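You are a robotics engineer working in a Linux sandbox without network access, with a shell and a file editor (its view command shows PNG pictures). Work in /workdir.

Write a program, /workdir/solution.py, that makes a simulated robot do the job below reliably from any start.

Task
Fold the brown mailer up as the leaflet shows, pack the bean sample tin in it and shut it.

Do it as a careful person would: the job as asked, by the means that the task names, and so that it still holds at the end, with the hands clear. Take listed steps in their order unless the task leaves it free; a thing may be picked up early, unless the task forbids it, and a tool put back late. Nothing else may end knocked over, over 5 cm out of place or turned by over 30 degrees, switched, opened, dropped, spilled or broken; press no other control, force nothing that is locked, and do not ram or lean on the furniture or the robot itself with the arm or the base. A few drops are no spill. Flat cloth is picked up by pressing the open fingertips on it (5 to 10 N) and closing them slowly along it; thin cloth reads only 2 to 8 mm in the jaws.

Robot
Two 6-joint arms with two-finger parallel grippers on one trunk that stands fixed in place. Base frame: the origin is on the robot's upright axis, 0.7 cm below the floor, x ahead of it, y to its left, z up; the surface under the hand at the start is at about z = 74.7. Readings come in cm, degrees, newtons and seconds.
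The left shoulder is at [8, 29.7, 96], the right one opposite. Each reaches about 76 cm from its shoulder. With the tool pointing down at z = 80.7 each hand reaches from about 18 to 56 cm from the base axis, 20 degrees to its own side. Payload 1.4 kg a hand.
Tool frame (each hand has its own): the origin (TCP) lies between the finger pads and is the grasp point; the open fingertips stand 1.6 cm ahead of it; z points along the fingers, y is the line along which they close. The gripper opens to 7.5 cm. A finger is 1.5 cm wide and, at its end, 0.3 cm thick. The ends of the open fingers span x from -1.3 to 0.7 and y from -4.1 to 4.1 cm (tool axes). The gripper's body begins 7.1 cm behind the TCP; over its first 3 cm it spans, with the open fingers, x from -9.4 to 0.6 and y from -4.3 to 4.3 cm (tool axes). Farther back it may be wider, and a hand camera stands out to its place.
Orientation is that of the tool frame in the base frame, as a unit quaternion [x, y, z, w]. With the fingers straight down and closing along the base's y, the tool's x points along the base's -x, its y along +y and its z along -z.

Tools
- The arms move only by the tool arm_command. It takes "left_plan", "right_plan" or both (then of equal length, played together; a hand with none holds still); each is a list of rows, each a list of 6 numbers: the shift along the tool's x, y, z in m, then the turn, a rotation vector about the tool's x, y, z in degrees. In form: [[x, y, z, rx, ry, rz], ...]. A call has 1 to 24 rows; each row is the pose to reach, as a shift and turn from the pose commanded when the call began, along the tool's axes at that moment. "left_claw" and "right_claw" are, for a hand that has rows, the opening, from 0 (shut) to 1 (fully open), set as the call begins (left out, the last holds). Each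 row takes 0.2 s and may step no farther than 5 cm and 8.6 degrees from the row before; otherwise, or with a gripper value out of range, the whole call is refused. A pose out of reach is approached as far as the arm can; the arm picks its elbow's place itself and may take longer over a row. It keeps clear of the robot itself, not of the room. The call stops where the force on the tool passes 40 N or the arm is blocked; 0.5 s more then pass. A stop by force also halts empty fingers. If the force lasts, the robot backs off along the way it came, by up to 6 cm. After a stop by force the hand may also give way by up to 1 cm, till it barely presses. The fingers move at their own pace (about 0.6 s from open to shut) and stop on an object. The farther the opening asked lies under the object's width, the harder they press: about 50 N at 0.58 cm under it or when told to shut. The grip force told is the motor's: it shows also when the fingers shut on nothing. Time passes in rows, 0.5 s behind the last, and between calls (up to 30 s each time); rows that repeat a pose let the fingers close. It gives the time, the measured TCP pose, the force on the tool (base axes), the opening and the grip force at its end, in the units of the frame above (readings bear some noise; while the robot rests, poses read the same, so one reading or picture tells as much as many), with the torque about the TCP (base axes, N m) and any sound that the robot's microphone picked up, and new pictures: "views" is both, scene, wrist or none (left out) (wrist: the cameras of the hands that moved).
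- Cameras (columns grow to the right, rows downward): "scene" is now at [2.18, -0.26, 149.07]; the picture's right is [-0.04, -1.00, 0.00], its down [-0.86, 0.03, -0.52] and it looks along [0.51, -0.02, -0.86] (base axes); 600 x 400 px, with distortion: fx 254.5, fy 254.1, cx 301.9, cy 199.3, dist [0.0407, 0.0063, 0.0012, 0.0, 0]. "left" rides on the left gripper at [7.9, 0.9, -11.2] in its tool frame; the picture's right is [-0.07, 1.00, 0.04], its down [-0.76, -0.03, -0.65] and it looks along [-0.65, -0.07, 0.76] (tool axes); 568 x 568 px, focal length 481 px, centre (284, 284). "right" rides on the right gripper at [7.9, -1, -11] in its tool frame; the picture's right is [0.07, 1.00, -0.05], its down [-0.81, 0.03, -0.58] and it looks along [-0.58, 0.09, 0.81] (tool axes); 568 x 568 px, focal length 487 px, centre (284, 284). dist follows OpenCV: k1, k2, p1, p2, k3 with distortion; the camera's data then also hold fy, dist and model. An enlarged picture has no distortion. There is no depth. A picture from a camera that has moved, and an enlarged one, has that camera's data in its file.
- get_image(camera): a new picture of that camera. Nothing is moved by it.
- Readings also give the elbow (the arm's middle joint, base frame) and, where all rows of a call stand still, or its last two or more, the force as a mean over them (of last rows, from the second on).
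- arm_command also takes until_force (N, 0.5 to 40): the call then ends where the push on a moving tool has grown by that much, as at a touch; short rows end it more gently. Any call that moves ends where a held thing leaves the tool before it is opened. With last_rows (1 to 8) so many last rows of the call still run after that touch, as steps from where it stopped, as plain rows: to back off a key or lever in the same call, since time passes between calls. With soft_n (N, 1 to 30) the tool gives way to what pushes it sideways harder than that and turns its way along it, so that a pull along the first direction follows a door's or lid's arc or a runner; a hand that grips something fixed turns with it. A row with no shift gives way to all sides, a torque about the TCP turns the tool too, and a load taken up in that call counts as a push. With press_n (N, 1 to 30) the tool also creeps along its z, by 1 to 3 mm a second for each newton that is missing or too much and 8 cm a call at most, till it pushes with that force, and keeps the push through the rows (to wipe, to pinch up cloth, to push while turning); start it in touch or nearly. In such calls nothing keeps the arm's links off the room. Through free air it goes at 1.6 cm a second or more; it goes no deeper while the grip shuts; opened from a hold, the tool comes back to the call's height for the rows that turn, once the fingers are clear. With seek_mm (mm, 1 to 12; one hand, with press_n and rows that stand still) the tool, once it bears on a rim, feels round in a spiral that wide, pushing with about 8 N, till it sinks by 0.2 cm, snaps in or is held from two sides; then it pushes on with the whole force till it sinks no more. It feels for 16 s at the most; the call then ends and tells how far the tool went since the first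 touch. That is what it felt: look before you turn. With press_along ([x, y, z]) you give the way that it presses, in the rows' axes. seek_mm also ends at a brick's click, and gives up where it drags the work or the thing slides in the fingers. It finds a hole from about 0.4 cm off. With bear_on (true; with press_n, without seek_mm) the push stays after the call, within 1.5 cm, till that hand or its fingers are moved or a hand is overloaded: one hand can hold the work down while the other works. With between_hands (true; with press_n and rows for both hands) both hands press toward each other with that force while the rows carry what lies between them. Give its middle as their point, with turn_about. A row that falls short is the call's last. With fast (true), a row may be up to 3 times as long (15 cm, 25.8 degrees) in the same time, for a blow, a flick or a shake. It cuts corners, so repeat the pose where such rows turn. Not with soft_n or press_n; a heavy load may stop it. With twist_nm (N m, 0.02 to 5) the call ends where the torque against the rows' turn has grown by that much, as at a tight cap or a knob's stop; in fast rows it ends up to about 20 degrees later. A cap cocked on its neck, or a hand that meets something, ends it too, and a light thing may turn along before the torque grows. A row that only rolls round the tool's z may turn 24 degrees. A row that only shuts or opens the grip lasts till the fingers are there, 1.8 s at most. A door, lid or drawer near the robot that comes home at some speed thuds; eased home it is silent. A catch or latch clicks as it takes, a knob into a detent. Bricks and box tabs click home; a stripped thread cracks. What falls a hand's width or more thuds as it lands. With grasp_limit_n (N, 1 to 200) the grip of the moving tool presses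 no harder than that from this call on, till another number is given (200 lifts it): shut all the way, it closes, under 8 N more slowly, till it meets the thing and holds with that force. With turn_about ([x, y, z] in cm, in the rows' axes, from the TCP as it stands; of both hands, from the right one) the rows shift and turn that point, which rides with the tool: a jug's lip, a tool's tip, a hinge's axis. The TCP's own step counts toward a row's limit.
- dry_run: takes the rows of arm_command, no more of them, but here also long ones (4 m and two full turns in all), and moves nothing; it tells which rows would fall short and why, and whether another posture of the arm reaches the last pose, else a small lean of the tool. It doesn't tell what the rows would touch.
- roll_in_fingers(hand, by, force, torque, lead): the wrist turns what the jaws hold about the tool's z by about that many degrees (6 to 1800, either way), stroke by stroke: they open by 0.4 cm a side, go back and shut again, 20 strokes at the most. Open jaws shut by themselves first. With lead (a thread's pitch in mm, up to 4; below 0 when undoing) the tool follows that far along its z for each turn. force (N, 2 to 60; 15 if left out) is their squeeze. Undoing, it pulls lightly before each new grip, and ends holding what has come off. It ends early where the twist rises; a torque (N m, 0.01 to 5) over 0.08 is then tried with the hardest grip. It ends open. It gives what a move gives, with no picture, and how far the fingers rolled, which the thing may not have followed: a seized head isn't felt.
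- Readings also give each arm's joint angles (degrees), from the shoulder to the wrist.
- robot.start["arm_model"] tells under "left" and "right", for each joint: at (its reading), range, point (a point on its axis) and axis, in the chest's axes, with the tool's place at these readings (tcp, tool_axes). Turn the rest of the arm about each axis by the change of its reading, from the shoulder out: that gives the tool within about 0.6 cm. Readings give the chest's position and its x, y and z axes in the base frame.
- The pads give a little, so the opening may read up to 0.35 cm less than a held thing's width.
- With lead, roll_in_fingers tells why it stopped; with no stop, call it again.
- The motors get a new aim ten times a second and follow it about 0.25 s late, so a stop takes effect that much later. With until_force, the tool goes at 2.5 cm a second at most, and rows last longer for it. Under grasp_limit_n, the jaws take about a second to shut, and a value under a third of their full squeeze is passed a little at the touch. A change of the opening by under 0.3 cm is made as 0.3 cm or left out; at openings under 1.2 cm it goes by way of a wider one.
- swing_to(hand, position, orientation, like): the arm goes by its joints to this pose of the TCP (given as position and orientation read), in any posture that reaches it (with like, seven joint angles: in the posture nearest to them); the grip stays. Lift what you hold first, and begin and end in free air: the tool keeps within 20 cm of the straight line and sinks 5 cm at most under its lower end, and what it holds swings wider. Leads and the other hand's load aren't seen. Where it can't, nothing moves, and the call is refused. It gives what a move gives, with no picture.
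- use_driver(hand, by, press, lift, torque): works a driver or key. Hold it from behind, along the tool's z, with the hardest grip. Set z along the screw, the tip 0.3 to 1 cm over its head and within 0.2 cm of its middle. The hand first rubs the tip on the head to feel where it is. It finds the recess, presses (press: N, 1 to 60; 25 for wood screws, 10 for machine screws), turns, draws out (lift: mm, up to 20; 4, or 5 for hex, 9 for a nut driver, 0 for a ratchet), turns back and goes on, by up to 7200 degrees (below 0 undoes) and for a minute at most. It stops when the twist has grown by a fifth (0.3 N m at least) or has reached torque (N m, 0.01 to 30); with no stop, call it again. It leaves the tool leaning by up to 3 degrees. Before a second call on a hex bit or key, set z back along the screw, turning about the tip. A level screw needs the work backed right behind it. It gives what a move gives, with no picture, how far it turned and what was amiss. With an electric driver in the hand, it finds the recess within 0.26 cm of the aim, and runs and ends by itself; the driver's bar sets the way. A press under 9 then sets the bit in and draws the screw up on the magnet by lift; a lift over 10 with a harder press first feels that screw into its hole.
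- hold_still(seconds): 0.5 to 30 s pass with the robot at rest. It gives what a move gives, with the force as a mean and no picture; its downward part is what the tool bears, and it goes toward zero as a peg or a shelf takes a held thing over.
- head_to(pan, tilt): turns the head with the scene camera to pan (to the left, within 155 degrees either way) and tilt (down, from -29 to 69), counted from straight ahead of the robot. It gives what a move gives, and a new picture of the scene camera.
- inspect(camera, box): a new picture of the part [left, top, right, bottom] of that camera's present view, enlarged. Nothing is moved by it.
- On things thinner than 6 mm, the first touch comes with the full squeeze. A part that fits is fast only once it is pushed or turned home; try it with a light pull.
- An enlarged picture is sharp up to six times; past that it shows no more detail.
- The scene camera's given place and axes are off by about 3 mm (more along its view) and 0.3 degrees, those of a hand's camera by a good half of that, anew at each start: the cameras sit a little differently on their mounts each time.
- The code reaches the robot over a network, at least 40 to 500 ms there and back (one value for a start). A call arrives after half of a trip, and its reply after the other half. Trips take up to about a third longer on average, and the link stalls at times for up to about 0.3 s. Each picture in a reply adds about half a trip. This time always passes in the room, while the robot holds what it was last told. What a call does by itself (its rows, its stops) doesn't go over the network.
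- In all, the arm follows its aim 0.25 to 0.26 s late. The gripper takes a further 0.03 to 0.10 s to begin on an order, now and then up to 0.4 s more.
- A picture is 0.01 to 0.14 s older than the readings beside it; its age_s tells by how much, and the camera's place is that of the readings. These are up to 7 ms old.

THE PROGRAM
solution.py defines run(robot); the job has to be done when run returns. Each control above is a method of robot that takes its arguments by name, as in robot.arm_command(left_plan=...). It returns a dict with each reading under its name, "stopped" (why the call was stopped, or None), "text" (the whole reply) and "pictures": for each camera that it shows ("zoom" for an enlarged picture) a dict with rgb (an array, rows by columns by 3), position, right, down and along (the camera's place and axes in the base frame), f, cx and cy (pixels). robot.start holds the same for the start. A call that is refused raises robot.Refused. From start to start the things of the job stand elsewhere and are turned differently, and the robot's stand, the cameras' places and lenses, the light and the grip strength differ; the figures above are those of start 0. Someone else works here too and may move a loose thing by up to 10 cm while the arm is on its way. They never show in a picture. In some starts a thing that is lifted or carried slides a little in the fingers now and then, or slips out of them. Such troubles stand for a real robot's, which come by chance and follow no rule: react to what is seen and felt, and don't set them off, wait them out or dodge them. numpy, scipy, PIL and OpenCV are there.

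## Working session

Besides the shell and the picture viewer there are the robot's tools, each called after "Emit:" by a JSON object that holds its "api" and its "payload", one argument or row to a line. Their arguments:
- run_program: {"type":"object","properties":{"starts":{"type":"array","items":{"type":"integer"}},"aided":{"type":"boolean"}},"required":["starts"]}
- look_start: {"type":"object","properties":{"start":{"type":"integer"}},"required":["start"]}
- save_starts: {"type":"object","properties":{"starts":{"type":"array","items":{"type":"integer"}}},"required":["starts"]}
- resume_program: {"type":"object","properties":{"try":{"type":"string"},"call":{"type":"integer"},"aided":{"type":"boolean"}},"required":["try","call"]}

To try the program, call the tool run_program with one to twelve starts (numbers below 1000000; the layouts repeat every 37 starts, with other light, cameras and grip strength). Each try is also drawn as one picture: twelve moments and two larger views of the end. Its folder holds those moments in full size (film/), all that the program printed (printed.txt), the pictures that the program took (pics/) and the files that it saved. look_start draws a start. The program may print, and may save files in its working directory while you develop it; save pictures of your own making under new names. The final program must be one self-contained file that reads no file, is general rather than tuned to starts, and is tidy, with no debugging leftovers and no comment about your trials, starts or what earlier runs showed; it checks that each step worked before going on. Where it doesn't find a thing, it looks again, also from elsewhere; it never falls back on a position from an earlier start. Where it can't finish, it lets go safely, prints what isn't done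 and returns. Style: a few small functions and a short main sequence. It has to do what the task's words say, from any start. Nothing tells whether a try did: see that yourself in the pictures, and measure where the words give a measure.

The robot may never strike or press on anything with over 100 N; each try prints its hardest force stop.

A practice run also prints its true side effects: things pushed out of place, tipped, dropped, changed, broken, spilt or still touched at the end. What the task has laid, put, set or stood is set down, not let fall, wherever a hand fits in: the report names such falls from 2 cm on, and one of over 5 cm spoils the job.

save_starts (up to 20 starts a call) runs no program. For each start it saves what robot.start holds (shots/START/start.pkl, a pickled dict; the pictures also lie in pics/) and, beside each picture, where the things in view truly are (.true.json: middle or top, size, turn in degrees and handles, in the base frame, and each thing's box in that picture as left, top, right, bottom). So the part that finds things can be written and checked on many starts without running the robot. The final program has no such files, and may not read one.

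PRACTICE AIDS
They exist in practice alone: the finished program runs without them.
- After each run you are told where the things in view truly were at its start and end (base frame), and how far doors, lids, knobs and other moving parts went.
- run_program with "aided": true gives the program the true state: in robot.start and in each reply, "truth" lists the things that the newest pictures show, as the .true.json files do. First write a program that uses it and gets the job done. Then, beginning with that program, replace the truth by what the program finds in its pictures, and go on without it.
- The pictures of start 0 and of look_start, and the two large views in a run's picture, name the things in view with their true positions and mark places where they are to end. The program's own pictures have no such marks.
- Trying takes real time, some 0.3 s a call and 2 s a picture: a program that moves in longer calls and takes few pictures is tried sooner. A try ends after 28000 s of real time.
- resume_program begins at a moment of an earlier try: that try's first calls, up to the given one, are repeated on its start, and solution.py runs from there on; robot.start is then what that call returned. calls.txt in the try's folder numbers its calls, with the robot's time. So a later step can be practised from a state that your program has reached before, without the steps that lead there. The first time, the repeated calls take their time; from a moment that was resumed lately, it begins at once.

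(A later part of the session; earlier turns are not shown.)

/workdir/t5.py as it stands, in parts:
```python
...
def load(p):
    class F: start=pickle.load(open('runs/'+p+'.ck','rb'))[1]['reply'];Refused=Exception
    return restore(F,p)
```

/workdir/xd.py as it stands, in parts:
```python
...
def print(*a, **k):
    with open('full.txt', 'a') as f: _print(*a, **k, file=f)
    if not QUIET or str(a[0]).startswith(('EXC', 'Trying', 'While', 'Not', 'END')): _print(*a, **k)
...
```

```bash
cd /workdir; cat t5.py fake.py t3.py tv.py mont.py
```

```text
exec(open('/workdir/dl.py').read())
src=open('xd.py').read()
exec(src[src.index('class Count'):src.index('def short')]);exec(src[src.index('def restore'):src.index('def run(')])
def load(p):
    class F: start=pickle.load(open('runs/'+p+'.ck','rb'))[1]['reply'];Refused=Exception
    return restore(F,p)
# offline kinematic check: python3 fake.py  (exec it, then call trial(fn, place, folds))
exec(open('/workdir/dl.py').read())
np.set_printoptions(precision=1)
WARN={};STEP=['']
def note(b,tag='',arm=None): 
    if VERB: print(tag,end=' | ')
VERB=False
def trace(*a): pass
def fmove(self,ways,step=2.5,gap=None,**o):
    n=max(map(len,ways.values()));w=[]
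    for a in ways:
        if gap is not None:a.gap=gap
    P={a:[ways[a][min(k,len(ways[a])-1)] for k in range(n)] if a in ways else [a.goal]*n for a in self.arms}
    C={a:a.commands(P[a]) if a in ways else [a.command]*n for a in self.arms}
    g=min(min(ball_gap(self.left.balls(l),self.right.balls(r)) for l,r in zip(X[self.left],X[self.right])) for X in (P,C))
    import traceback
    at=[(f.name,f.lineno) for f in traceback.extract_stack() if f.filename.startswith(('m7','m8','m9'))][-1:]
    def warn(k,v,lim):
        if v<lim:
            k=(STEP[0],k);WARN[k]=min(WARN.get(k,(9,)),(round(float(v),1),at[0][1] if at else 0))
    warn('ARMS',g,1.2)
    for a in ways:
        k,(q,m)=min(enumerate(inverse(a.side,*c[:2]) for c in C[a]),key=lambda t:t[1][1])
        warn('LIM'+a.name[0]+(str(1+np.argmin(np.minimum(q-JOINT_LOW,JOINT_HIGH-q))) if q[2]>40 else 'far'),m,4)
        warn('MOUNT',mount_gap(np.vstack([a.balls(c) for c in C[a]]))+1.5,1.3)
        B=np.vstack([a.balls(c) for c in P[a]]);B=B[B[:,3]>1]
        warn('TABLE',(B[:,2]-B[:,3]).min()-self.mailer.place[2],.3)
        for nm in PANELS:
            M=self.mailer.balls([nm])
            if len(M) and nm not in IGNORE and not (a is self.holder and nm=='front'): warn(a.name[0]+':'+nm,(cdist(B[:,:3],M[:,:3])-B[:,3:]-.15).min(),0)
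    for a in ways:
        a.goal=P[a][-1];a.command=C[a][-1];a.q=a.angles_for(a.goal)[0];a.read=Pose(*forward(a.side,a.q)[:2])
    return True
Rig.move=fmove;IGNORE=set()
Arm.link_angles=lambda s:s.q
def fresh(place,folds={}):
    b=Bench(Fake);b.mailer=Mailer(place);b.mailer.folds.update(folds);b.edge=((turn(30*Z)@U)[:,None],10)
    for a in b.arms: fmove(b,{a:[a.corrected(PARKED,a.errors)]},gap=0)
    return b

def pry(bench,arm,edge,top):
    out=PANELS[edge.panel].out;reach(bench,arm,shifted(prying(bench.mailer,edge,0),1.8*out+3*Z))
    stroke(bench,arm,[prying(bench.mailer,edge,a,3) for a in range(0,top+8,5)]);withdraw(bench,arm,3*out);bench.mailer.folds[edge.panel]=settled(top+2);return top+2
# commanded-pose check of the whole sequence with random arm errors: t3.py seed n [first] [last] ; V=1 all warnings
exec(open('/workdir/fake.py').read())
import io,contextlib
rng=np.random.default_rng(int(sys.argv[1]))
_tf=take_front
def take_front(b,arm,*w):
    try:_tf(b,arm,*w)
    except Failed as e:
        if 'fingers' not in str(e):raise
    arm.gap=.3
_st=stroke
def stroke(b,arm,poses,*a,**k):
    _st(b,arm,poses,*a,**k)
    if k.get('gap')==0 and abs(abs(poses[0].p[0])-10.5)<.1:arm.gap=.85
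for it in range(int(sys.argv[2])):
    pl=(rng.uniform(39.3,42.7),[10,-5,5,0][it%4],rng.uniform(73.2,75),rng.uniform(-94,-86))
    b=fresh(pl);L,R=b.arms
    for a in b.arms: a.errors=USUAL_ERRORS+ERROR_SPREAD*rng.normal(size=24)*np.r_[.25,.3,.35,.7,.7,.7,np.ones(18)]
    print('==',np.array(pl))
    side=lambda a,o:[(pinch_front,o),(fold_ear,a,'back'),(fold_ear,a,'front')]
    for f,*a in [(lift_ear,),(lift_front,),(crease_back,),(raise_back,),*side(R,L),(raise_side,R),(let_go,),*side(L,R),(hold_ears,),(roll_side,R),(seat_side,R),(let_go,),(pinch_front,R),(raise_side,L),(roll_side,L),(let_go,),(seat_side,L),(fold_wing,R),(fold_wing,L),(lower_lid,),(tuck_in,),(press_lid,)][:int((sys.argv+[99])[3])]:
        o=io.StringIO();WARN.clear();IGNORE.clear()
        IGNORE.update({'lift_front':['left front ear'],'raise_back':family('lid'),'roll_side':family('left outer')+family('right outer')+family('front')[1:],'fold_ear':[a and '%s %s ear'%(a[0].name,a[-1])]}.get(f.__name__,[]))
        with contextlib.redirect_stdout(o):
            try:
                f(b,*a)
                if f is seat_side: b.locked.add('front')
                b.park(*[x for x in b.arms if x is not b.holder])
                if b.holder and not b.held: let_go(b);b.park(*b.arms)
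            except Failed as e: WARN['',str(e)]=(0,0);b.holder=b.grip=b.held=None;[fmove(b,{x:[x.corrected(PARKED,x.errors)]}) for x in b.arms]
        w=' '.join('%s %s@%s'%(k[1],*v) for k,v in WARN.items())
        if f.__name__ in os.environ.get('V',''): w+=re.sub(r'\s+',' ',o.getvalue()).replace('0.','.').replace('. ',' ').replace(', ',',')
        if w: print(f.__name__,a[0].name[0] if a else '',w)
exec(open('/workdir/dl.py').read())
from PIL import Image
np.set_printoptions(precision=2)
def draw(pic,m,im=None,col=(255,255,0)):
    im=np.uint8(np.clip(pic['rgb']*(170/np.percentile(pic['rgb'][...,0],90)),0,255)) if im is None else im
    R,t=m.frames();ends=RIM_PIECES@R[RIM_OWNERS].transpose(0,2,1)+t[RIM_OWNERS,None]
    for p in project(pic,m.world(ends.mean(1)[in_sight(ends.mean(1),m.local(pic['position']),R,t)])): cv2.circle(im,np.int32(p+.5),1,col,-1)
    return im
def sh(n):return n.replace('left ','L').replace('right ','R').replace(' ear','E')
def diff(m,tr,lim=3.5): return '%s '%((m.place-tr.place)[[0,1,3]])+' '.join('%s %.0f/%.0f'%(sh(n),m.folds[n],tr.folds[n]) for n in NAMES if abs(m.folds[n]-tr.folds[n])>lim)
if __name__=='__main__':
  rng=np.random.default_rng(0);ims=[]
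  for run in sys.argv[1:]:
    S=pickle.load(open(glob.glob(f'runs/{run}*/shots.pkl')[0],'rb'))
    for k,(tag,pic,pl,fo,arms) in enumerate(S):
        if (run,k) in (('036',15),('054',2)) or tag not in ('released','swept','pried','out','raised','box','','packed') or pl is None: continue
        tr=Mailer(pl,fo);lock=set()
        for s in ('left','right'):
            if fo[s+' inner']>85: lock|={n for n in NAMES if n.startswith(s) and 'wing' not in n}|{'front','back'}
        loose=[n for n in NAMES[1:] if n not in lock and 'top' not in n]
        for n in lock: tr.folds[n]=90
        g=Mailer(pl+rng.normal(size=4)*[1,1,0,3],{n:tr.folds[n]+(rng.normal()*8 if n in loose and abs(fo[n])>5 else 0) for n in NAMES})
        t=time.time();sc=likeness(pic,arms);m=fit_mailer(sc,g,loose)
        print(run,k,tag,'%.1fs'%(time.time()-t),'%.1f'%(sc(m)-sc(tr)),diff(m,tr));ims.append(draw(pic,m))
  pickle.dump(ims,open('/tmp/ims.pkl','wb'))
import sys, numpy as np
from PIL import Image, ImageDraw
def mont(files,out,cols=3,scale=1.0,gain=1.0):
    ims=[Image.open(f).convert('RGB') for f in files]
    ims=[i.resize((int(i.width*scale),int(i.height*scale)),Image.LANCZOS) for i in ims]
    w=max(i.width for i in ims);h=max(i.height for i in ims)
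    rows=(len(ims)+cols-1)//cols
    M=Image.new('RGB',(w*cols,h*rows))
    for k,i in enumerate(ims):
        a=np.asarray(i).astype(float)
        g=gain if gain>0 else min(2.5,115/max(1,a.mean()))
        i=Image.fromarray(np.clip(a*g,0,255).astype(np.uint8))
        ImageDraw.Draw(i).text((3,3),files[k].split('/')[-1],fill=(255,255,0))
        M.paste(i,((k%cols)*w,(k//cols)*h))
    M.save(out)
if __name__=='__main__':
    mont(sys.argv[5:],sys.argv[1],int(sys.argv[2]),float(sys.argv[3]),float(sys.argv[4]))
```

View /workdir/start0/pics/000_scene.png

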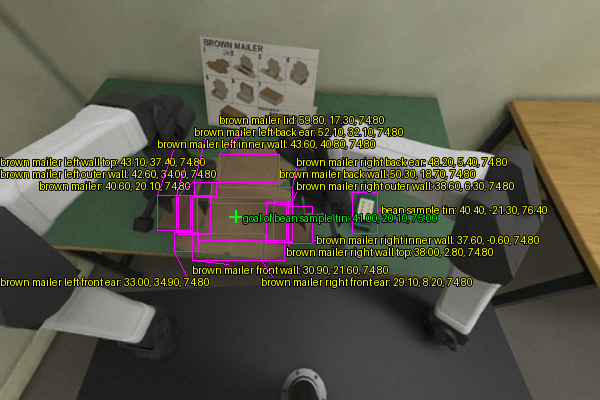

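```bash
cd /workdir && W=150 ./ft 097 8 '^station'
```

```text
station [41 0 73.4 -90] blank [32.4 .6 73.4 -41.6] tin [55.8 -23.5 73.4 13] edge 36 14
## 48 turn the blank to face the robot 82s
 drag [35.8 .4 73.4 -76.5] [-7 9.5 .3] [14 0 .3] 27
 >> left hand : row 7 (row 7: the arm would meet the robot's body; short by .8 cm and 2
Trying to turn the blank to face the robot: a hand was stopped while it slid something
 >> left hand : row 1 (row 1: the arm would meet the robot's body; short by 1.1 cm and 2
## 65 turn the blank to face the robot 118s
 drag [38.3 1 73.4 -87.4] [-7 9.5 .3] [14 0 .3] 27
## 84 turn the blank to face the robot 170s
 drag [41 0 73.4 -90] [-14 0 .3] [7 9.5 .3] 27
## 103 turn the blank to face the robot 217s
 drag [41 0 73.4 -90] [-7 9.5 .3] [14 0 .3] 27
 calibrated left 11 11
 calibrated right 11 11
bias [.2 -.2 .2 -.2]
## 203 left front ear 386s
 hold [2 -2] [-.3 .2 -1] [0 -1 -.2] -24 1.0
-2 1 2 3 4 4 4 4 4 4 5 11 17 25 34 46 91 226 pried LfrontE=46 
 LOOK 0 moved [0 -.1 .2] 
## 232 front 474s
 hold [0 0] [-.3 -.2 -1] [0 -1 .2] -24 1.0
 237 under l tip [-10.6 -11.6 -0] err [-1 -.3 -0] m34 LfrontE=57 
 246 lifted l tip [-10 -8.7 4.1] err [-.4 .5 0] m29 MOVED [0 -.3 0 1.6] front=74 LfrontE=69 
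 LOOK 1 moved [.1 -.4 1.6] front=37 LfrontE=47 
## 253 back 551s
 hold [8.5 10] [-.5 -.2 -.9] [.9 -.1 -.5] -18 .1
 260 around l tip [-5.8 -9.1 1.9] err [-.2 .1 -.1] m21 
 261 pinched .24 l tip [-5.5 -8.1 2.7] err [.2 .1 .1] m23 front=59 
 268 top l tip [-5.7 6.4 16.3] err [-.1 .4 .2] m2 MOVED [6.1 .2 6.6 -.5] tilt 84 front=21 back=84 
 LOOK 2 moved [1.3 12.9 -26.3] front=38 back=32 LfrontE=5 
## 280 back 675s
 drag [41 0 73.4 -90] [-7 0 .3] [14 0 .3] 26
 LOOK 3 moved [-2.9 -11.1 20.3] back=15 LfrontE=8 
 plan lid [99 11.1 6.7 2 1.3 1 .7 .3 .3 .3 .2] [(75, 30, -60), (60, 0, -20), (45, -15, -20)]
 hold [-16.5 0] [.7 .2 -.7] [.4 -.9 .1] -26 1.0
 315 top r tip [12.2 -3 8.5] err [.2 .1 -0] m41 back=82 lid=8 Rwing=6 
 LOOK 4 moved [3.8 5.1 4.7] back=69 lid=1 Rwing=2 
## 322 lock the right wall 829s
## 322 right back ear 829s
## 322 hold the front 829s
 drag [41 0 73.4 -90] [-14 0 .4] [7 0 .3] 26
 LOOK 5 moved [-2.5 -5.6 2.1] back=63 
 344 around l tip [-6.8 -9 1.9] err [0 0 -.2] m25 
 345 pinched .24 l tip [-6.2 -7.6 3] err [.6 .6 .4] m26 MOVED [.6 -.4 .1 .2] tilt 1 front=57 
 346 upright l tip [-6.1 -6.2 3.2] err [.7 .5 .2] m53 MOVED [.8 -.4 0 .2] front=88 
 LOOK 6 moved [.8 -.4 .2] 
 plan right back ear [6.8 5.5 3.5 2.1 .9 .5 .5 .4 .3 .2 .2 .1 .5 2.2] [(45, 0, -60), (45, 30, -40), (15, 30, 0)]
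 364 top r tip [6.9 7.1 2.7] err [.2 .2 -.2] m56 front=90 back=54 RbackE=166 
 LOOK 7 moved [0 0 0] RbackE=92 
## 367 right front ear 1013s
 plan right front ear [1.2 .9 .5 .4 .4 .3 .3 .3 .3 .2 .3 .6 1.3 2.9] [(15, 15, 60), (30, 15, 40), (30, -15, 60)]
 384 top r tip [6.8 -5.3 3.1] err [0 -.3 -0] m26 RfrontE=165 
 LOOK 8 moved [0 0 0] RfrontE=92 
## 388 right outer 1116s
 390 under r tip [21.5 -2 1.3] err [.1 0 -.1] m34 MOVED [.5 .2 2.2 .1] tilt 9 front=82 Louter=3 
 392 lowered r tip [21.4 -2.1 1.5] err [.1 .3 .1] m34 front=89 Router=12 Rtop=7 Rinner=6 
 399 top r tip [10.2 -1.9 10.1] err [0 .1 -.2] m41 front=81 Router=90 
 LOOK 9 moved [.1 0 .3] Router=43 Rtop=1 Rinner=1 
## 402 left back ear 1195s
## 402 hold the front 1195s
 LOOK 10 moved [0 0 .1] front=52 
 drag [41 0 73.4 -90] [-21 0 .6] [0 0 .3] 14
 LOOK 11 moved [-1.1 -.4 -.1] Louter=0 
 430 around r tip [6.7 -7.9 2.7] err [-.1 .4 .1] m34 
 431 pinched .24 r tip [6.2 -7.2 3.2] err [-.6 .5 .4] m36 MOVED [.5 .3 .2 -.8] tilt 1 front=67 
 432 upright r tip [6.1 -6.2 3] err [-.7 .4 0] m57 MOVED [.6 .4 0 -.8] front=89 
 LOOK 12 moved [.6 .4 -.8] 
 plan left back ear [17.2 4.6 1.5 .9 .5 .4 .4 .3 .2 .3 .2 .1 .5 2.2] [(75, 0, 20), (45, 15, 20), (30, 30, 20)]
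Trying to left back ear: the left hand finds no free way
 LOOK 13 moved [-.1 0 -.2] front=52 
## 439 left back ear 1354s
## 439 hold the front 1354s
 443 around r tip [6.7 -8 2.6] err [-.1 .3 0] m36 
 444 pinched .24 r tip [6.4 -7.2 3] err [-.4 .5 .2] m37 MOVED [.3 .1 .1 -.3] tilt 1 front=68 
 445 upright r tip [6.3 -6.4 2.9] err [-.4 .3 -.1] m59 MOVED [.4 .1 0 -.5] front=89 back=56 
 LOOK 14 moved [.4 .1 -.5] 
 plan left back ear [16.7 3.7 2.2 .9 .6 .4 .3 .2 .1 .2 .2 .1 .5 2.2] [(75, 0, 40), (60, 15, 40), (30, 30, 20)]
Trying to left back ear: the left hand finds no free way
 LOOK 15 moved [-.2 0 .5] front=52 
## 452 left back ear 1440s
## 452 hold the front 1440s
 456 around r tip [6.7 -8.1 2.7] err [-.1 .2 .1] m37 
 457 pinched .24 r tip [6.3 -6.9 3.3] err [-.5 .7 .5] m38 MOVED [.8 .3 .2 -.6] tilt 2 front=67 Router=40 
 458 upright r tip [6.2 -6.1 3.1] err [-.6 .6 .1] m59 MOVED [.8 .3 0 -.5] front=88 
 LOOK 16 moved [.8 .3 -.5] 
 plan left back ear [15.7 2.8 2.2 .9 .6 .4 .3 .2 .1 .2 .2 .1 .5 2.2] [(60, 0, 20), (60, 15, 40), (30, 30, 20)]
 >> the left forearm leant on something, up to 12 N
 >> the left forearm leant on something, up to 6 N
 476 top l tip [-6.9 7.3 2.8] err [-.2 .1 -.1] m56 front=90 back=52 LbackE=167 
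 LOOK 17 moved [0 0 0] LbackE=93 
## 479 left front ear 1570s
 plan left front ear [1 .6 .4 .4 .4 .3 .3 .3 .3 .2 .3 .3 1.1 2.8] [(15, 15, -60), (30, 15, -40), (15, -15, -60)]
 496 top l tip [-7 -4.9 3.1] err [-.2 .1 -0] m28 LfrontE=163 
 LOOK 18 moved [0 0 .2] LfrontE=93 
## 499 lid 1663s
## 499 hold the ears 1663s
 504 notch l tip [-5.3 5.9 7.2] err [.7 .2 1.3] m24 front=92 LbackE=102 
 505 notch l tip [-5.4 2.8 5.8] err [.6 -1.4 -.2] m24 back=78 
 506 notch l tip [-5.7 1.3 5] err [.3 -1.4 -.7] m23 back=92 LbackE=96 
 507 notch l tip [-5.6 1.3 4.8] err [.4 .1 -.2] m22 
 508 notch l tip [-5.8 -.2 4.1] err [.1 .2 -.3] m22 back=90 LbackE=93 
 509 notch l tip [-5.7 -.1 4.1] err [.2 .3 -.3] m22 
 510 notch l tip [-5.9 0 4.2] err [0 .4 -.2] m22 
 511 notch l tip [-5.8 -.1 4] err [.1 .2 -.4] m22 
 514 alone l tip [-5.8 -.2 4.1] err [.1 .2 -.4] m22 
 LOOK 19 moved [0 0 0] 
 plan lid [.2 .1 0 0] [(30, 60, -120), (30, 60, -120), (30, 60, -120), (30, 60, -120)]
 525 top r tip [1 10.9 17] err [0 0 -.2] m61 lid=-22 LbackE=99 LfrontE=97 
 LOOK 20 moved [0 0 0] lid=-9 
## 529 roll 1794s
 539 up r tip [12.1 -2 7.6] err [-.2 0 .2] m37 Router=90 Rtop=5 
 543 over r tip [9.8 -2.3 5.8] err [-.3 -.3 -.3] m41 Rtop=68 Rinner=14 
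 547 out r tip [14.2 -2.3 4.9] err [-.2 -.3 .2] m41 Router=55 Rtop=106 Rinner=5 
 548 creased r tip [16.8 -1.7 6.6] err [0 .3 .1] m42 Router=51 Rtop=57 Rinner=2 
 554 home r tip [8.5 -1.2 5.7] err [-.7 -.2 -.1] m53 Router=89 Rtop=77 Rinner=15 
 555 down r tip [8.7 -1 3.1] err [-.6 -.5 -.4] m62 front=91 back=88 Rtop=98 Rinner=31 
 556 around r tip [9 1.5 1.4] err [-.8 -1 -.4] m45 Rinner=50 
 557 shut .88 r tip [10.3 1.9 1.6] err [-.2 -.6 -.2] m44 MOVED [.1 .1 0 1] Rtop=71 Rinner=110 RfrontE=90 LfrontE=100 
 >> heard: click, click
 559 cycle 1.04 91.2 87.6 90.0 90.9 88.5 clicks 2
 563 off 2.96 91.2 87.7 89.6 90.9 88.5 clicks 2
 LOOK 21 moved [.1 .2 1.2] Rtop=91 Rinner=88 LbackE=93 LfrontE=93 
## 569 lock the left wall 1913s
## 569 left outer 1913s
## 569 hold the side 1913s
 574 pinched .88 r tip [10.3 -1.1 2.5] err [-.2 .2 0] m65 front=90 
 575 side .88 r tip [10.3 -1.3 2.4] err [-.2 0 -.1] m65 
 LOOK 22 moved [0 .3 -.4] 
 579 under l tip [-21.5 -2.1 1] err [-.1 -.1 -.1] m35 MOVED [-.2 .2 3.7 .4] tilt 7 
 581 lowered l tip [-21.1 -1.6 1.4] err [.1 .1 .2] m35 MOVED [0 0 .2 -.3] tilt 1 Louter=11 Ltop=6 Linner=6 
 588 top l tip [-10.3 -2 10] err [0 0 -.2] m41 MOVED [-.1 0 .2 -.2] tilt 1 Louter=89 
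 LOOK 23 moved [-.1 -.1 -.2] Louter=43 Ltop=1 Linner=1 
## 591 roll 2002s
 601 up l tip [-12.1 -1.9 7.5] err [.2 .1 .1] m32 MOVED [0 0 .1 -.1] tilt 1 Louter=90 
 605 over l tip [-10.1 -2.2 5.4] err [0 -.2 -.7] m36 Ltop=80 Linner=10 
 609 out l tip [-13.6 -2.6 5.1] err [.9 -.6 .4] m36 Louter=68 Ltop=102 Linner=2 LbackE=87 LfrontE=89 
 610 creased l tip [-16.7 -2 6.3] err [.1 0 -.2] m37 Louter=51 Ltop=58 
 616 home l tip [-8.9 -1.5 5] err [.3 -.5 -.8] m48 Louter=84 Ltop=94 Linner=10 
 617 down l tip [-9 -1.3 2.8] err [.3 -.8 -.7] m56 Louter=88 Ltop=98 Linner=36 
 618 around l tip [-8.8 1.4 1.2] err [1 -1.1 -.6] m40 Linner=48 
 619 shut .88 l tip [-10.4 1.8 1.5] err [.1 -.7 -.3] m39 Ltop=71 Linner=109 
 >> heard: click, click
 621 cycle 1.08 89.9 88.9 90.1 90.7 88.6 clicks 4
 625 off 2.96 89.9 ?89.0 89.6 90.7 88.6 clicks 4
 LOOK 24 moved [.1 -.2 -.7] back=89 Ltop=91 Linner=89 
```

```bash
cd /workdir && for s in 1 7; do echo == $s; W=150 ./ft 097 $s | head -60; done
```

```text
== 1
bias [.4 .3 -.1 .1]
## 203 left front ear 359s
 hold [2 -2] [-.3 .2 -1] [.4 -.9 -.3] -24 1.0
0 4 8 11 15 18 22 26 29 33 37 42 45 50 54 60 225 pried LfrontE=30 
 LOOK 0 moved [0 -.1 0] 
## 231 front 439s
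 hold [2 0] [-.3 -.2 -1] [1 0 -.3] -24 1.0
 237 under l tip [-10.6 -11.3 .2] err [-1 0 .2] m35 front=4 LfrontE=59 
 246 lifted l tip [-9.9 -8.8 3.8] err [-.3 .5 -.2] m18 MOVED [.3 -.8 0 0] front=68 LfrontE=67 
 LOOK 1 moved [.3 -.8 0] front=34 LfrontE=37 
## 253 back 514s
 hold [8.5 10] [-.7 -.2 -.7] [.7 -.2 -.7] -18 .1
 260 around l tip [-4.4 -9.6 1.8] err [-.4 -.2 -.1] m13 
 261 pinched .22 l tip [-3.9 -8 2.8] err [.1 .1 .2] m16 MOVED [0 0 .1 .2] tilt 1 front=58 
 268 top l tip [-4.3 6.2 16] err [-.3 .1 -.1] m2 MOVED [6.2 .1 6.8 -.8] tilt 84 front=22 back=84 Router=3 RbackE=-3 
 LIMIT left [10.3 57.7 42.2 89.8 43.5 -74.5]
 LOOK 2 moved [4.7 12.3 -6] front=39 back=31 RbackE=0 LfrontE=29 
## 280 back 629s
 drag [42 9 73.3 -90] [-7 0 .3] [14 0 .3] 20
 LOOK 3 moved [-5.9 -10.1 2.9] Router=0 
 plan lid [5.5 2.2 1.7 1.3 1 .7 .3 .3 .3 .3] [(75, 15, -60), (75, 0, -60), (60, -15, -60)]
 hold [-15 0] [.5 .6 -.5] [.5 -.8 -.5] -26 1.0
 315 top r tip [12 -2.9 8.5] err [0 .2 -0] m27 back=72 lid=7 Rwing=7 
 LOOK 4 moved [-17.7 37.9 52.1] back=67 lid=1 Rwing=2 Louter=-3 
== 7
bias [-.1 -.1 .3 .2]
## 187 left front ear 314s
 hold [2 -2] [-.3 .2 -1] [0 -1 -.2] -24 1.0
-2 3 6 10 15 19 24 28 31 36 45 67 205 pried LfrontE=38 
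 LOOK 0 moved [0 0 .1] 
## 211 front 390s
 hold [0 0] [-.3 -.2 -1] [0 -1 .2] -24 1.0
 216 under l tip [-10.6 -11.3 .1] err [-1 0 .1] m34 front=3 LfrontE=57 
 225 lifted l tip [-10.3 -9.1 3.6] err [-.7 .1 -.4] m27 MOVED [.1 -.2 0 1] front=66 LfrontE=69 
 LOOK 1 moved [.1 -.2 1.1] front=30 LfrontE=38 
## 231 back 460s
 hold [8.5 10] [-.3 -.2 -1] [-1 0 .3] -18 -.3
 238 around l tip [-4.7 -9.6 1.7] err [.1 .1 0] m22 
 239 pinched .21 l tip [-4.4 -8.2 2.9] err [.4 -.1 .3] m24 MOVED [0 -.1 .1 .4] tilt 1 front=58 
 246 top l tip [-4.7 6.2 16.2] err [.1 .1 .1] m9 MOVED [6.1 .4 6.6 -1.7] tilt 82 front=24 back=82 
 LIMIT right [4.7 70.3 26.4 97 74.9 93]
 >> right hand : row 6 (row 6: joint 4 at its end (1 is at the shoulder); short by .7 c
Trying to back: the right hand was stopped
 LOOK 2 moved [-22.9 57.9 150.3] back=33 
## 255 back 564s
 drag [18 44.4 73.8 32.2] [0 0 .3] [-21 0 .3] -93
Trying to back: the right hand finds no free way
 LOOK 3 moved [6.2 11.2 -64.4] front=60 back=25 LfrontE=35 
```

```bash
cd /workdir && cat dl.py; for f in runs/0[6-9]*/full.txt; do grep -A3 'hold \[-\?1[5-9]\|hold \[ *1[5-9]' $f | grep -v '~ x' | sed 's/| vision.*//; s/  */ /g' | sed "s|^|$(dirname $f | cut -c6-) |" | grep 'hold\|LOOK'; done | cut -c1-140; grep -h -A14 'hold \[-\?1[5-9]\|hold \[ *1[5-9]' runs/097_start8/full.txt | sed 's/  */ /g' | cut -c1-150
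```

```text
import glob,time,pickle,os,sys
os.chdir('/workdir')
for f in sorted(glob.glob('m[1-9]_*.py')): exec(compile(open(f).read(),f,'exec'))
np.set_printoptions(precision=2,suppress=True,linewidth=200)
START=pickle.load(open('shots/0/start.pkl','rb'))
class Fake: start=START
068_start1  hold [16. 0.] [-0.5 -0.2 -0.9] [-0.3 -0.9 0.4] -26.0 -0.0
068_start1  LOOK 7 moved [-0.1 0. 0. ] back=62 lid=1 
068_start1  hold [16. 0.] [-0.5 -0.2 -0.9] [-0.3 -0.9 0.4] -26.0 -0.0
068_start1  LOOK 8 moved [-2.7 -4.4 3.6] front=42 back=61 Rtop=1 Louter=0 Lwing=56 
068_start1  hold [16. 0.] [-0.3 0.2 -1. ] [-0. -1. -0.2] -26.0 -9
068_start1  hold [16. 0.] [-0.5 0.4 -0.8] [-0.6 -0.8 -0.1] -26.0 1.0
068_start1  LOOK 10 moved [0. 0. 0.] 
069_start1  hold [18. 0.] [-0.3 0.2 -1. ] [-0.5 -0.9 -0. ] -26 1.0
069_start13  hold [16. 0.] [-0.6 0.4 -0.6] [-0.5 -0.8 -0. ] -26 1.0
069_start2  hold [18. 0.] [-0.5 -0.2 -0.9] [-0.3 -0.9 0.4] -26 1.0
069_start5  hold [16. 0.] [-0.6 0.4 -0.6] [-0.3 -0.9 -0.3] -26 1.0
071_start13  hold [-16.5 0. ] [ 0.7 0.2 -0.7] [-0.2 -0.9 -0.4] -26 1.0
097_start1  hold [-15. 0.] [ 0.5 0.6 -0.5] [ 0.5 -0.8 -0.5] -26 1.0
097_start2  hold [-15. 0.] [ 0.5 0.6 -0.5] [ 0.7 -0.7 -0.2] -26 1.0
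097_start5  hold [16.5 0. ] [-0.7 0.2 -0.7] [-0.4 -0.9 0.1] -26 1.0
097_start8  hold [-16.5 0. ] [ 0.7 0.2 -0.7] [ 0.4 -0.9 0.1] -26 1.0
 hold [-16.5 0. ] [ 0.7 0.2 -0.7] [ 0.4 -0.9 0.1] -26 1.0
 305 ~ x[-0.2 -0.2 -0.1] r tip [12.2 19.8 2.2] err [0.2 0.2 0.1] m30 back=18 
 306 ~ x[-0.1 -0. -0.7] r tip [11.9 19.5 4.9] err [-0.1 -0.1 0.7] m34 MOVED [0.1 0.1 0.9 0.6] tilt 5 back=23 Rwing=3 Louter=5 LbackE=3 
 307 ~ x[ 0.1 0.2 -0.9] r tip [11.8 16.5 8.7] err [-0.2 -0.3 0.3] m18 MOVED [0.1 0.1 1.3 0.6] tilt 6 back=39 Rwing=6 Louter=4 Ltop=3 
 308 ~ x[ 0.1 0.6 -0.3] r tip [12. 13.6 10.2] err [-0. -0.5 -0.7] m28 MOVED [0.1 0.1 1.2 0.4] tilt 5 back=52 Rwing=8 Louter=3 Ltop=3 
 309 ~ x[0.3 0.8 0.3] r tip [11.9 11. 11.6] err [-0.1 -0.2 -0.7] m28 MOVED [0.1 0.1 1.2 0.4] tilt 5 back=66 lid=3 Rwing=10 Louter=3 
 310 ~ x[0.2 0.6 0.6] r tip [12. 8.2 12.6] err [ 0. 0.2 -0.4] m43 MOVED [0.1 0.1 1.3 0.4] tilt 6 back=82 lid=3 Rwing=10 Louter=4 LbackE=-5 
 311 ~ x[0.1 0.6 0.5] r tip [12.1 4.6 13. ] err [0.1 0. 0.1] m22 back=82 lid=5 Rwing=7 
 312 ~ x[-0.1 0.9 0.7] r tip [12.2 1.4 11.9] err [ 0.2 -0.3 -0.1] m30 back=82 lid=5 Rwing=6 
 313 ~ x[-0.3 1.1 0.9] r tip [12.3 -1.2 10.3] err [ 0.3 -0.3 -0.2] m37 back=82 lid=5 Rwing=6 
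 314 ~ x[-0.6 1. 1. ] r tip [12.3 -3. 8.5] err [ 0.3 0.1 -0.1] m41 back=82 lid=8 Rwing=7 
 315 ~ x[-0.8 0.9 1. ] r tip [12.2 -3. 8.5] err [ 0.2 0.1 -0. ] m41 back=82 lid=8 Rwing=6 
 315 top r tip [12.2 -3. 8.5] err [ 0.2 0.1 -0. ] m41 back=82 lid=8 Rwing=6 
 LOOK 4 moved [3.8 5.1 4.7] back=69 lid=1 Rwing=2 | vision [ 0. -0.1 0.8] Lwing -12/-1
## 322 lock the right wall 829s
```

```bash
cd /workdir && ls runs/097_start10 | head -30 | tr '\n' ' '; W=200 ./ft 097 10 '^station' | head -30; sed -n 48,62p runs/097_start10/calls.txt | cut -c1-250; python3 -c "
import pickle,numpy as np
np.set_printoptions(precision=1,suppress=True,linewidth=200)
L=pickle.load(open('runs/097_start10/log.pkl','rb'))
for k,l in enumerate(L):
  if 16<k<44: print(k,*l)
"
```

```text
c48.ck c65.ck c77.ck c88.ck calls.txt film film.png full.txt log.pkl pics printed.txt shots.pkl solution.py station [42 8 73.7 -90] blank [42.9 8.1 73.7 -47.8] tin [63.6 10.8 73.7 180] edge 48 21
## 48 slide the tin aside 77s
 slide right [63.6 10.8 77.1] [72 -26 77.1] [.7 .2 -.7] 1.0
## 65 slide the tin aside 108s
 slide right [71.4 -.6 77.1] [62 -18 77.1] [.8 .2 -.5] 1.6
 >> stopped in row 19 (right hand): the force on the tool passed its limit at 57 N (the readings are from after the stop); the command
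Trying to slide the tin aside: a hand was stopped while it slid something
 >> stopped in row 3 (right hand): the force on the tool passed its limit at 52 N (the readings are from after the stop); the commande
 >> stopped in row 4 (right hand): the force on the tool passed its limit at 60 N (the readings are from after the stop); the commande
While letting go: the right hand was stopped on its way
 >> stopped in row 6 (right hand): the force on the tool passed its limit at 64 N (the readings are from after the stop); the commande
 >> stopped in row 4 (right hand): the force on the tool passed its limit at 59 N (the readings are from after the stop); the commande
While letting go: the right hand was stopped on its way
 >> stopped in row 6 (right hand): the force on the tool passed its limit at 56 N (the readings are from after the stop); the commande
 >> stopped in row 4 (right hand): the force on the tool passed its limit at 60 N (the readings are from after the stop); the commande
While letting go: the right hand was stopped on its way
## 77 slide the tin aside 128s
 slide right [71.8 -6.3 77.1] [62 -18 77.1] [.8 .2 -.5] 1.6
 >> stopped in row 15 (right hand): the force on the tool passed its limit at 49 N (the readings are from after the stop); the command
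Trying to slide the tin aside: a hand was stopped while it slid something
 >> stopped in row 3 (right hand): the force on the tool passed its limit at 65 N (the readings are from after the stop); the commande
 >> stopped in row 4 (right hand): the force on the tool passed its limit at 62 N (the readings are from after the stop); the commande
While letting go: the right hand was stopped on its way
 >> stopped in row 6 (right hand): the force on the tool passed its limit at 49 N (the readings are from after the stop); the commande
 >> stopped in row 4 (right hand): the force on the tool passed its limit at 59 N (the readings are from after the stop); the commande
While letting go: the right hand was stopped on its way
 >> stopped in row 6 (right hand): the force on the tool passed its limit at 49 N (the readings are from after the stop); the commande
 >> stopped in row 4 (right hand): the force on the tool passed its limit at 60 N (the readings are from after the stop); the commande
While letting go: the right hand was stopped on its way
## 88 slide the tin aside 145s
48 114.2 s arm_command
49 116.4 s arm_command
50 121.9 s arm_command
51 124.6 s arm_command
52 127.0 s arm_command
53 132.6 s arm_command
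54 136.8 s arm_command
55 137.9 s arm_command
56 139.0 s arm_command
57 140.1 s arm_command
58 141.2 s arm_command
59 142.2 s arm_command
60 143.3 s arm_command
61 146.6 s arm_command
62 152.1 s arm_command
17 -1 True [ 13.9  32.6 114.3  -9.3  59.4 -91.4] [ 13.3  30.5 115.4 -10.7  58.1 -92.6] [0. 0. 0.] [7.3, 3.2, -2.5] [-0.07, 0.09, -0.12] [-0.1  0.1 -0.5]
18 -1 True [ 73.4  55.   61.   37.5 114.9 -16.6] [ 73.7  56.9  59.3  39.  116.3 -15.5] [0. 0. 0.] [-1.7, -11.0, -0.4] [0.07, 0.04, 0.12] [-0.3 -0.2 -0.5]
19 -1 True [ 60.1  32.3 124.9 -31.4  88.6  -7.4] [ 59.5  30.5 125.7 -33.2  87.3  -6.3] [0. 0. 0.] [2.0, 6.1, -3.4] [-0.14, -0.03, -0.04] [-0.2 -0.2 -0.6]
20 -1 True [ 60.1  31.9 125.6 -32.3  88.1  -7.4] [ 59.4  30.2 126.3 -33.9  87.   -6.2] [0. 0. 0.] [2.0, 5.4, -4.2] [-0.1, -0.05, -0.08] [-0.3 -0.1 -0.3]
21 -1 True [ 9.  58.1 71.7 28.7 44.7 95.4] [ 8.6 59.7 70.6 29.8 43.5 96.7] [0. 0. 0.] [-10.4, -0.1, 1.4] [-0.11, -0.11, -0.01] [-1.4  1.9 -0.6]
22 -1 True [  6.2  59.8  68.8  32.1  42.9 100.5] [  6.   61.4  67.9  32.8  41.3 102. ] [0. 0. 0.] [-9.6, 0.2, 1.7] [-0.09, -0.15, -0.01] [-0.1 -0.4 -0.4]
23 -1 True [-50.4  -4.1  91.   66.6  83.2  15.5] [-50.8  -5.1  92.   67.7  84.5  13.7] [0. 0. 0.] [4.0, -3.9, 2.9] [0.0, -0.16, -0.03] [ 9.5  0.7 -1.7]
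24 -1 True [-60.4 -15.4  95.2  72.5  89.9  -0.1] [-60.6 -16.1  95.9  73.5  91.4  -1.1] [0. 0. 0.] [3.1, -2.3, 4.2] [0.0, -0.15, 0.0] [-0.1  0.2  0. ]
25 -1 True [-59.9 -15.1  95.3  71.6  90.3  -0.5] [-59.5 -14.4  94.   70.5  91.4  -1.1] [0. 0. 0.] [-2.2, 2.5, -4.3] [0.16, -0.03, -0.04] [-0.  -0.1 -0. ]
26 -1 True [ 9.9 47.4 59.6 31.8 99.3 67.4] [ 10.   49.4  57.1  30.7 100.7  69.1] [0. 0. 0.] [-11.0, -1.8, -2.1] [-0.05, 0.06, 0.08] [  3.4 -29.1  10.7]
27 -1 True [ 35.9  71.6  44.4  17.4 102.9  93.5] [ 36.2  73.2  43.2  15.8 104.2  94.7] [0. 0. 0.] [-10.8, -7.2, 2.1] [-0.07, 0.12, 0.16] [-0.2  0.  -0.3]
28 -1 True [ 35.8  75.7  47.1  16.4 102.5  93.5] [ 35.5  81.7  48.8  26.9 103.1  90.7] [  0.   0. -10.] [-4.8, -3.2, 10.6] [0.1, 0.03, -0.07] [-2.  -0.9 -3.1]
29 -1 True [14.3 64.6 71.4  4.2 84.  77. ] [10.3 66.5 73.1 11.8 92.9 73.9] [  0.9  -4.1 -10. ] [1.1, 8.8, 5.3] [0.19, -0.02, -0.06] [-7.4 17.7 -3.4]
30 -1 True [-2.6 71.6 56.8 16.7 72.1 63.8] [-6.7 76.2 56.9 19.8 82.6 61.3] [  0.9  -4.1 -10. ] [-11.3, 8.4, 11.1] [0.08, -0.09, 0.02] [-4.2  3.3 -3.6]
31 -1 True [-2.8 71.6 56.4 16.8 72.5 63.8] [-7.2 73.8 57.4 15.7 86.7 62.4] [  2.2  -5.4 -10. ] [-2.4, 7.9, 8.9] [0.17, 0.09, 0.09] [-4.2  3.1 -3.6]
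32 -1 True [-3.1 71.4 56.6 16.  73.7 63.7] [-7.9 73.6 57.1 14.1 88.5 62.4] [  3.5  -6.7 -10. ] [-3.5, 9.0, 9.8] [0.29, 0.2, 0.19] [-3.8  2.4 -3.6]
33 -1 True [-4.3 71.3 56.5 14.5 76.9 63.9] [-8.6 73.5 56.8 12.6 90.2 62.5] [  4.8  -8.  -10. ] [-5.8, 8.1, 8.4] [0.21, 0.19, 0.17] [-2.8  0.2 -3.6]
34 -1 True [-5.4 71.2 56.3 12.9 81.  63.8] [-9.2 73.3 56.6 11.3 91.9 62.6] [  6.   -9.3 -10. ] [-7.8, 7.3, 6.6] [0.15, 0.17, 0.06] [-1.8 -2.5 -3.5]
35 -1 True [-5.7 71.4 55.9 12.9 82.2 63.8] [-8.3 73.6 56.8 12.8 88.4 62.7] [  5.8  -8.  -10. ] [-3.0, 4.8, 6.3] [0.14, 0.07, 0.02] [-1.5 -3.4 -3.5]
36 -1 True [-5.6 71.4 55.8 13.  82.1 63.8] [-7.6 73.7 57.  13.9 86.8 62.7] [  5.3  -6.7 -10. ] [-1.0, 3.7, 6.1] [0.08, 0.03, -0.02] [-1.5 -3.3 -3.5]
37 -1 True [-7.7 63.3 61.2 11.7 73.4 61.6] [-7.8 61.1 59.5 13.4 72.7 61.9] [0. 0. 0.] [0.0, 0.7, -3.7] [-0.12, -0.13, -0.01] [-0.2 -0.1 -0.5]
38 -1 True [-54.1  -6.2  90.6  65.6  88.5   7.1] [-54.8  -7.4  92.2  66.8  89.6   5.7] [0. 0. 0.] [3.1, -3.1, 3.2] [0.0, -0.13, -0.03] [ 6.4 -2.3 -0.7]
39 -1 True [-60.  -15.3  94.9  72.5  90.3  -0.1] [-60.6 -16.1  95.9  73.5  91.4  -1.1] [0. 0. 0.] [3.2, -2.8, 3.6] [-0.02, -0.16, -0.03] [-0.   0.2  0.1]
40 -1 True [ 7.4 52.4 68.2  6.7 97.8 69.8] [ 7.3 53.4 67.2  4.5 98.9 71. ] [0. 0. 0.] [-11.3, -1.6, -0.4] [-0.05, 0.09, 0.08] [  0.4 -19.1   6.7]
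41 -1 True [ 23.7  68.6  62.  -10.5  99.6  87.2] [ 24.   70.4  60.5 -12.2 100.8  88.4] [0. 0. 0.] [-10.2, -5.9, 2.6] [-0.04, 0.11, 0.07] [-0.4  0.  -0.5]
42 -1 True [ 23.7  72.7  61.3 -12.8  99.3  87.5] [ 23.3  79.9  64.5   1.6 100.2  84. ] [  0.   0. -10.] [-5.7, -1.7, 14.7] [0.07, -0.02, -0.04] [-0.4  0.4 -0. ]
43 -1 False [ 13.9  66.3  82.  -27.2  97.   79.5] [  6.   56.2 110.3 -24.1  86.9  74.4] [ -3.7  -2.  -10. ] [9.6, 7.0, -1.4] [-0.75, 0.65, -0.4] [ 7.5  5.6 -3.3]
```

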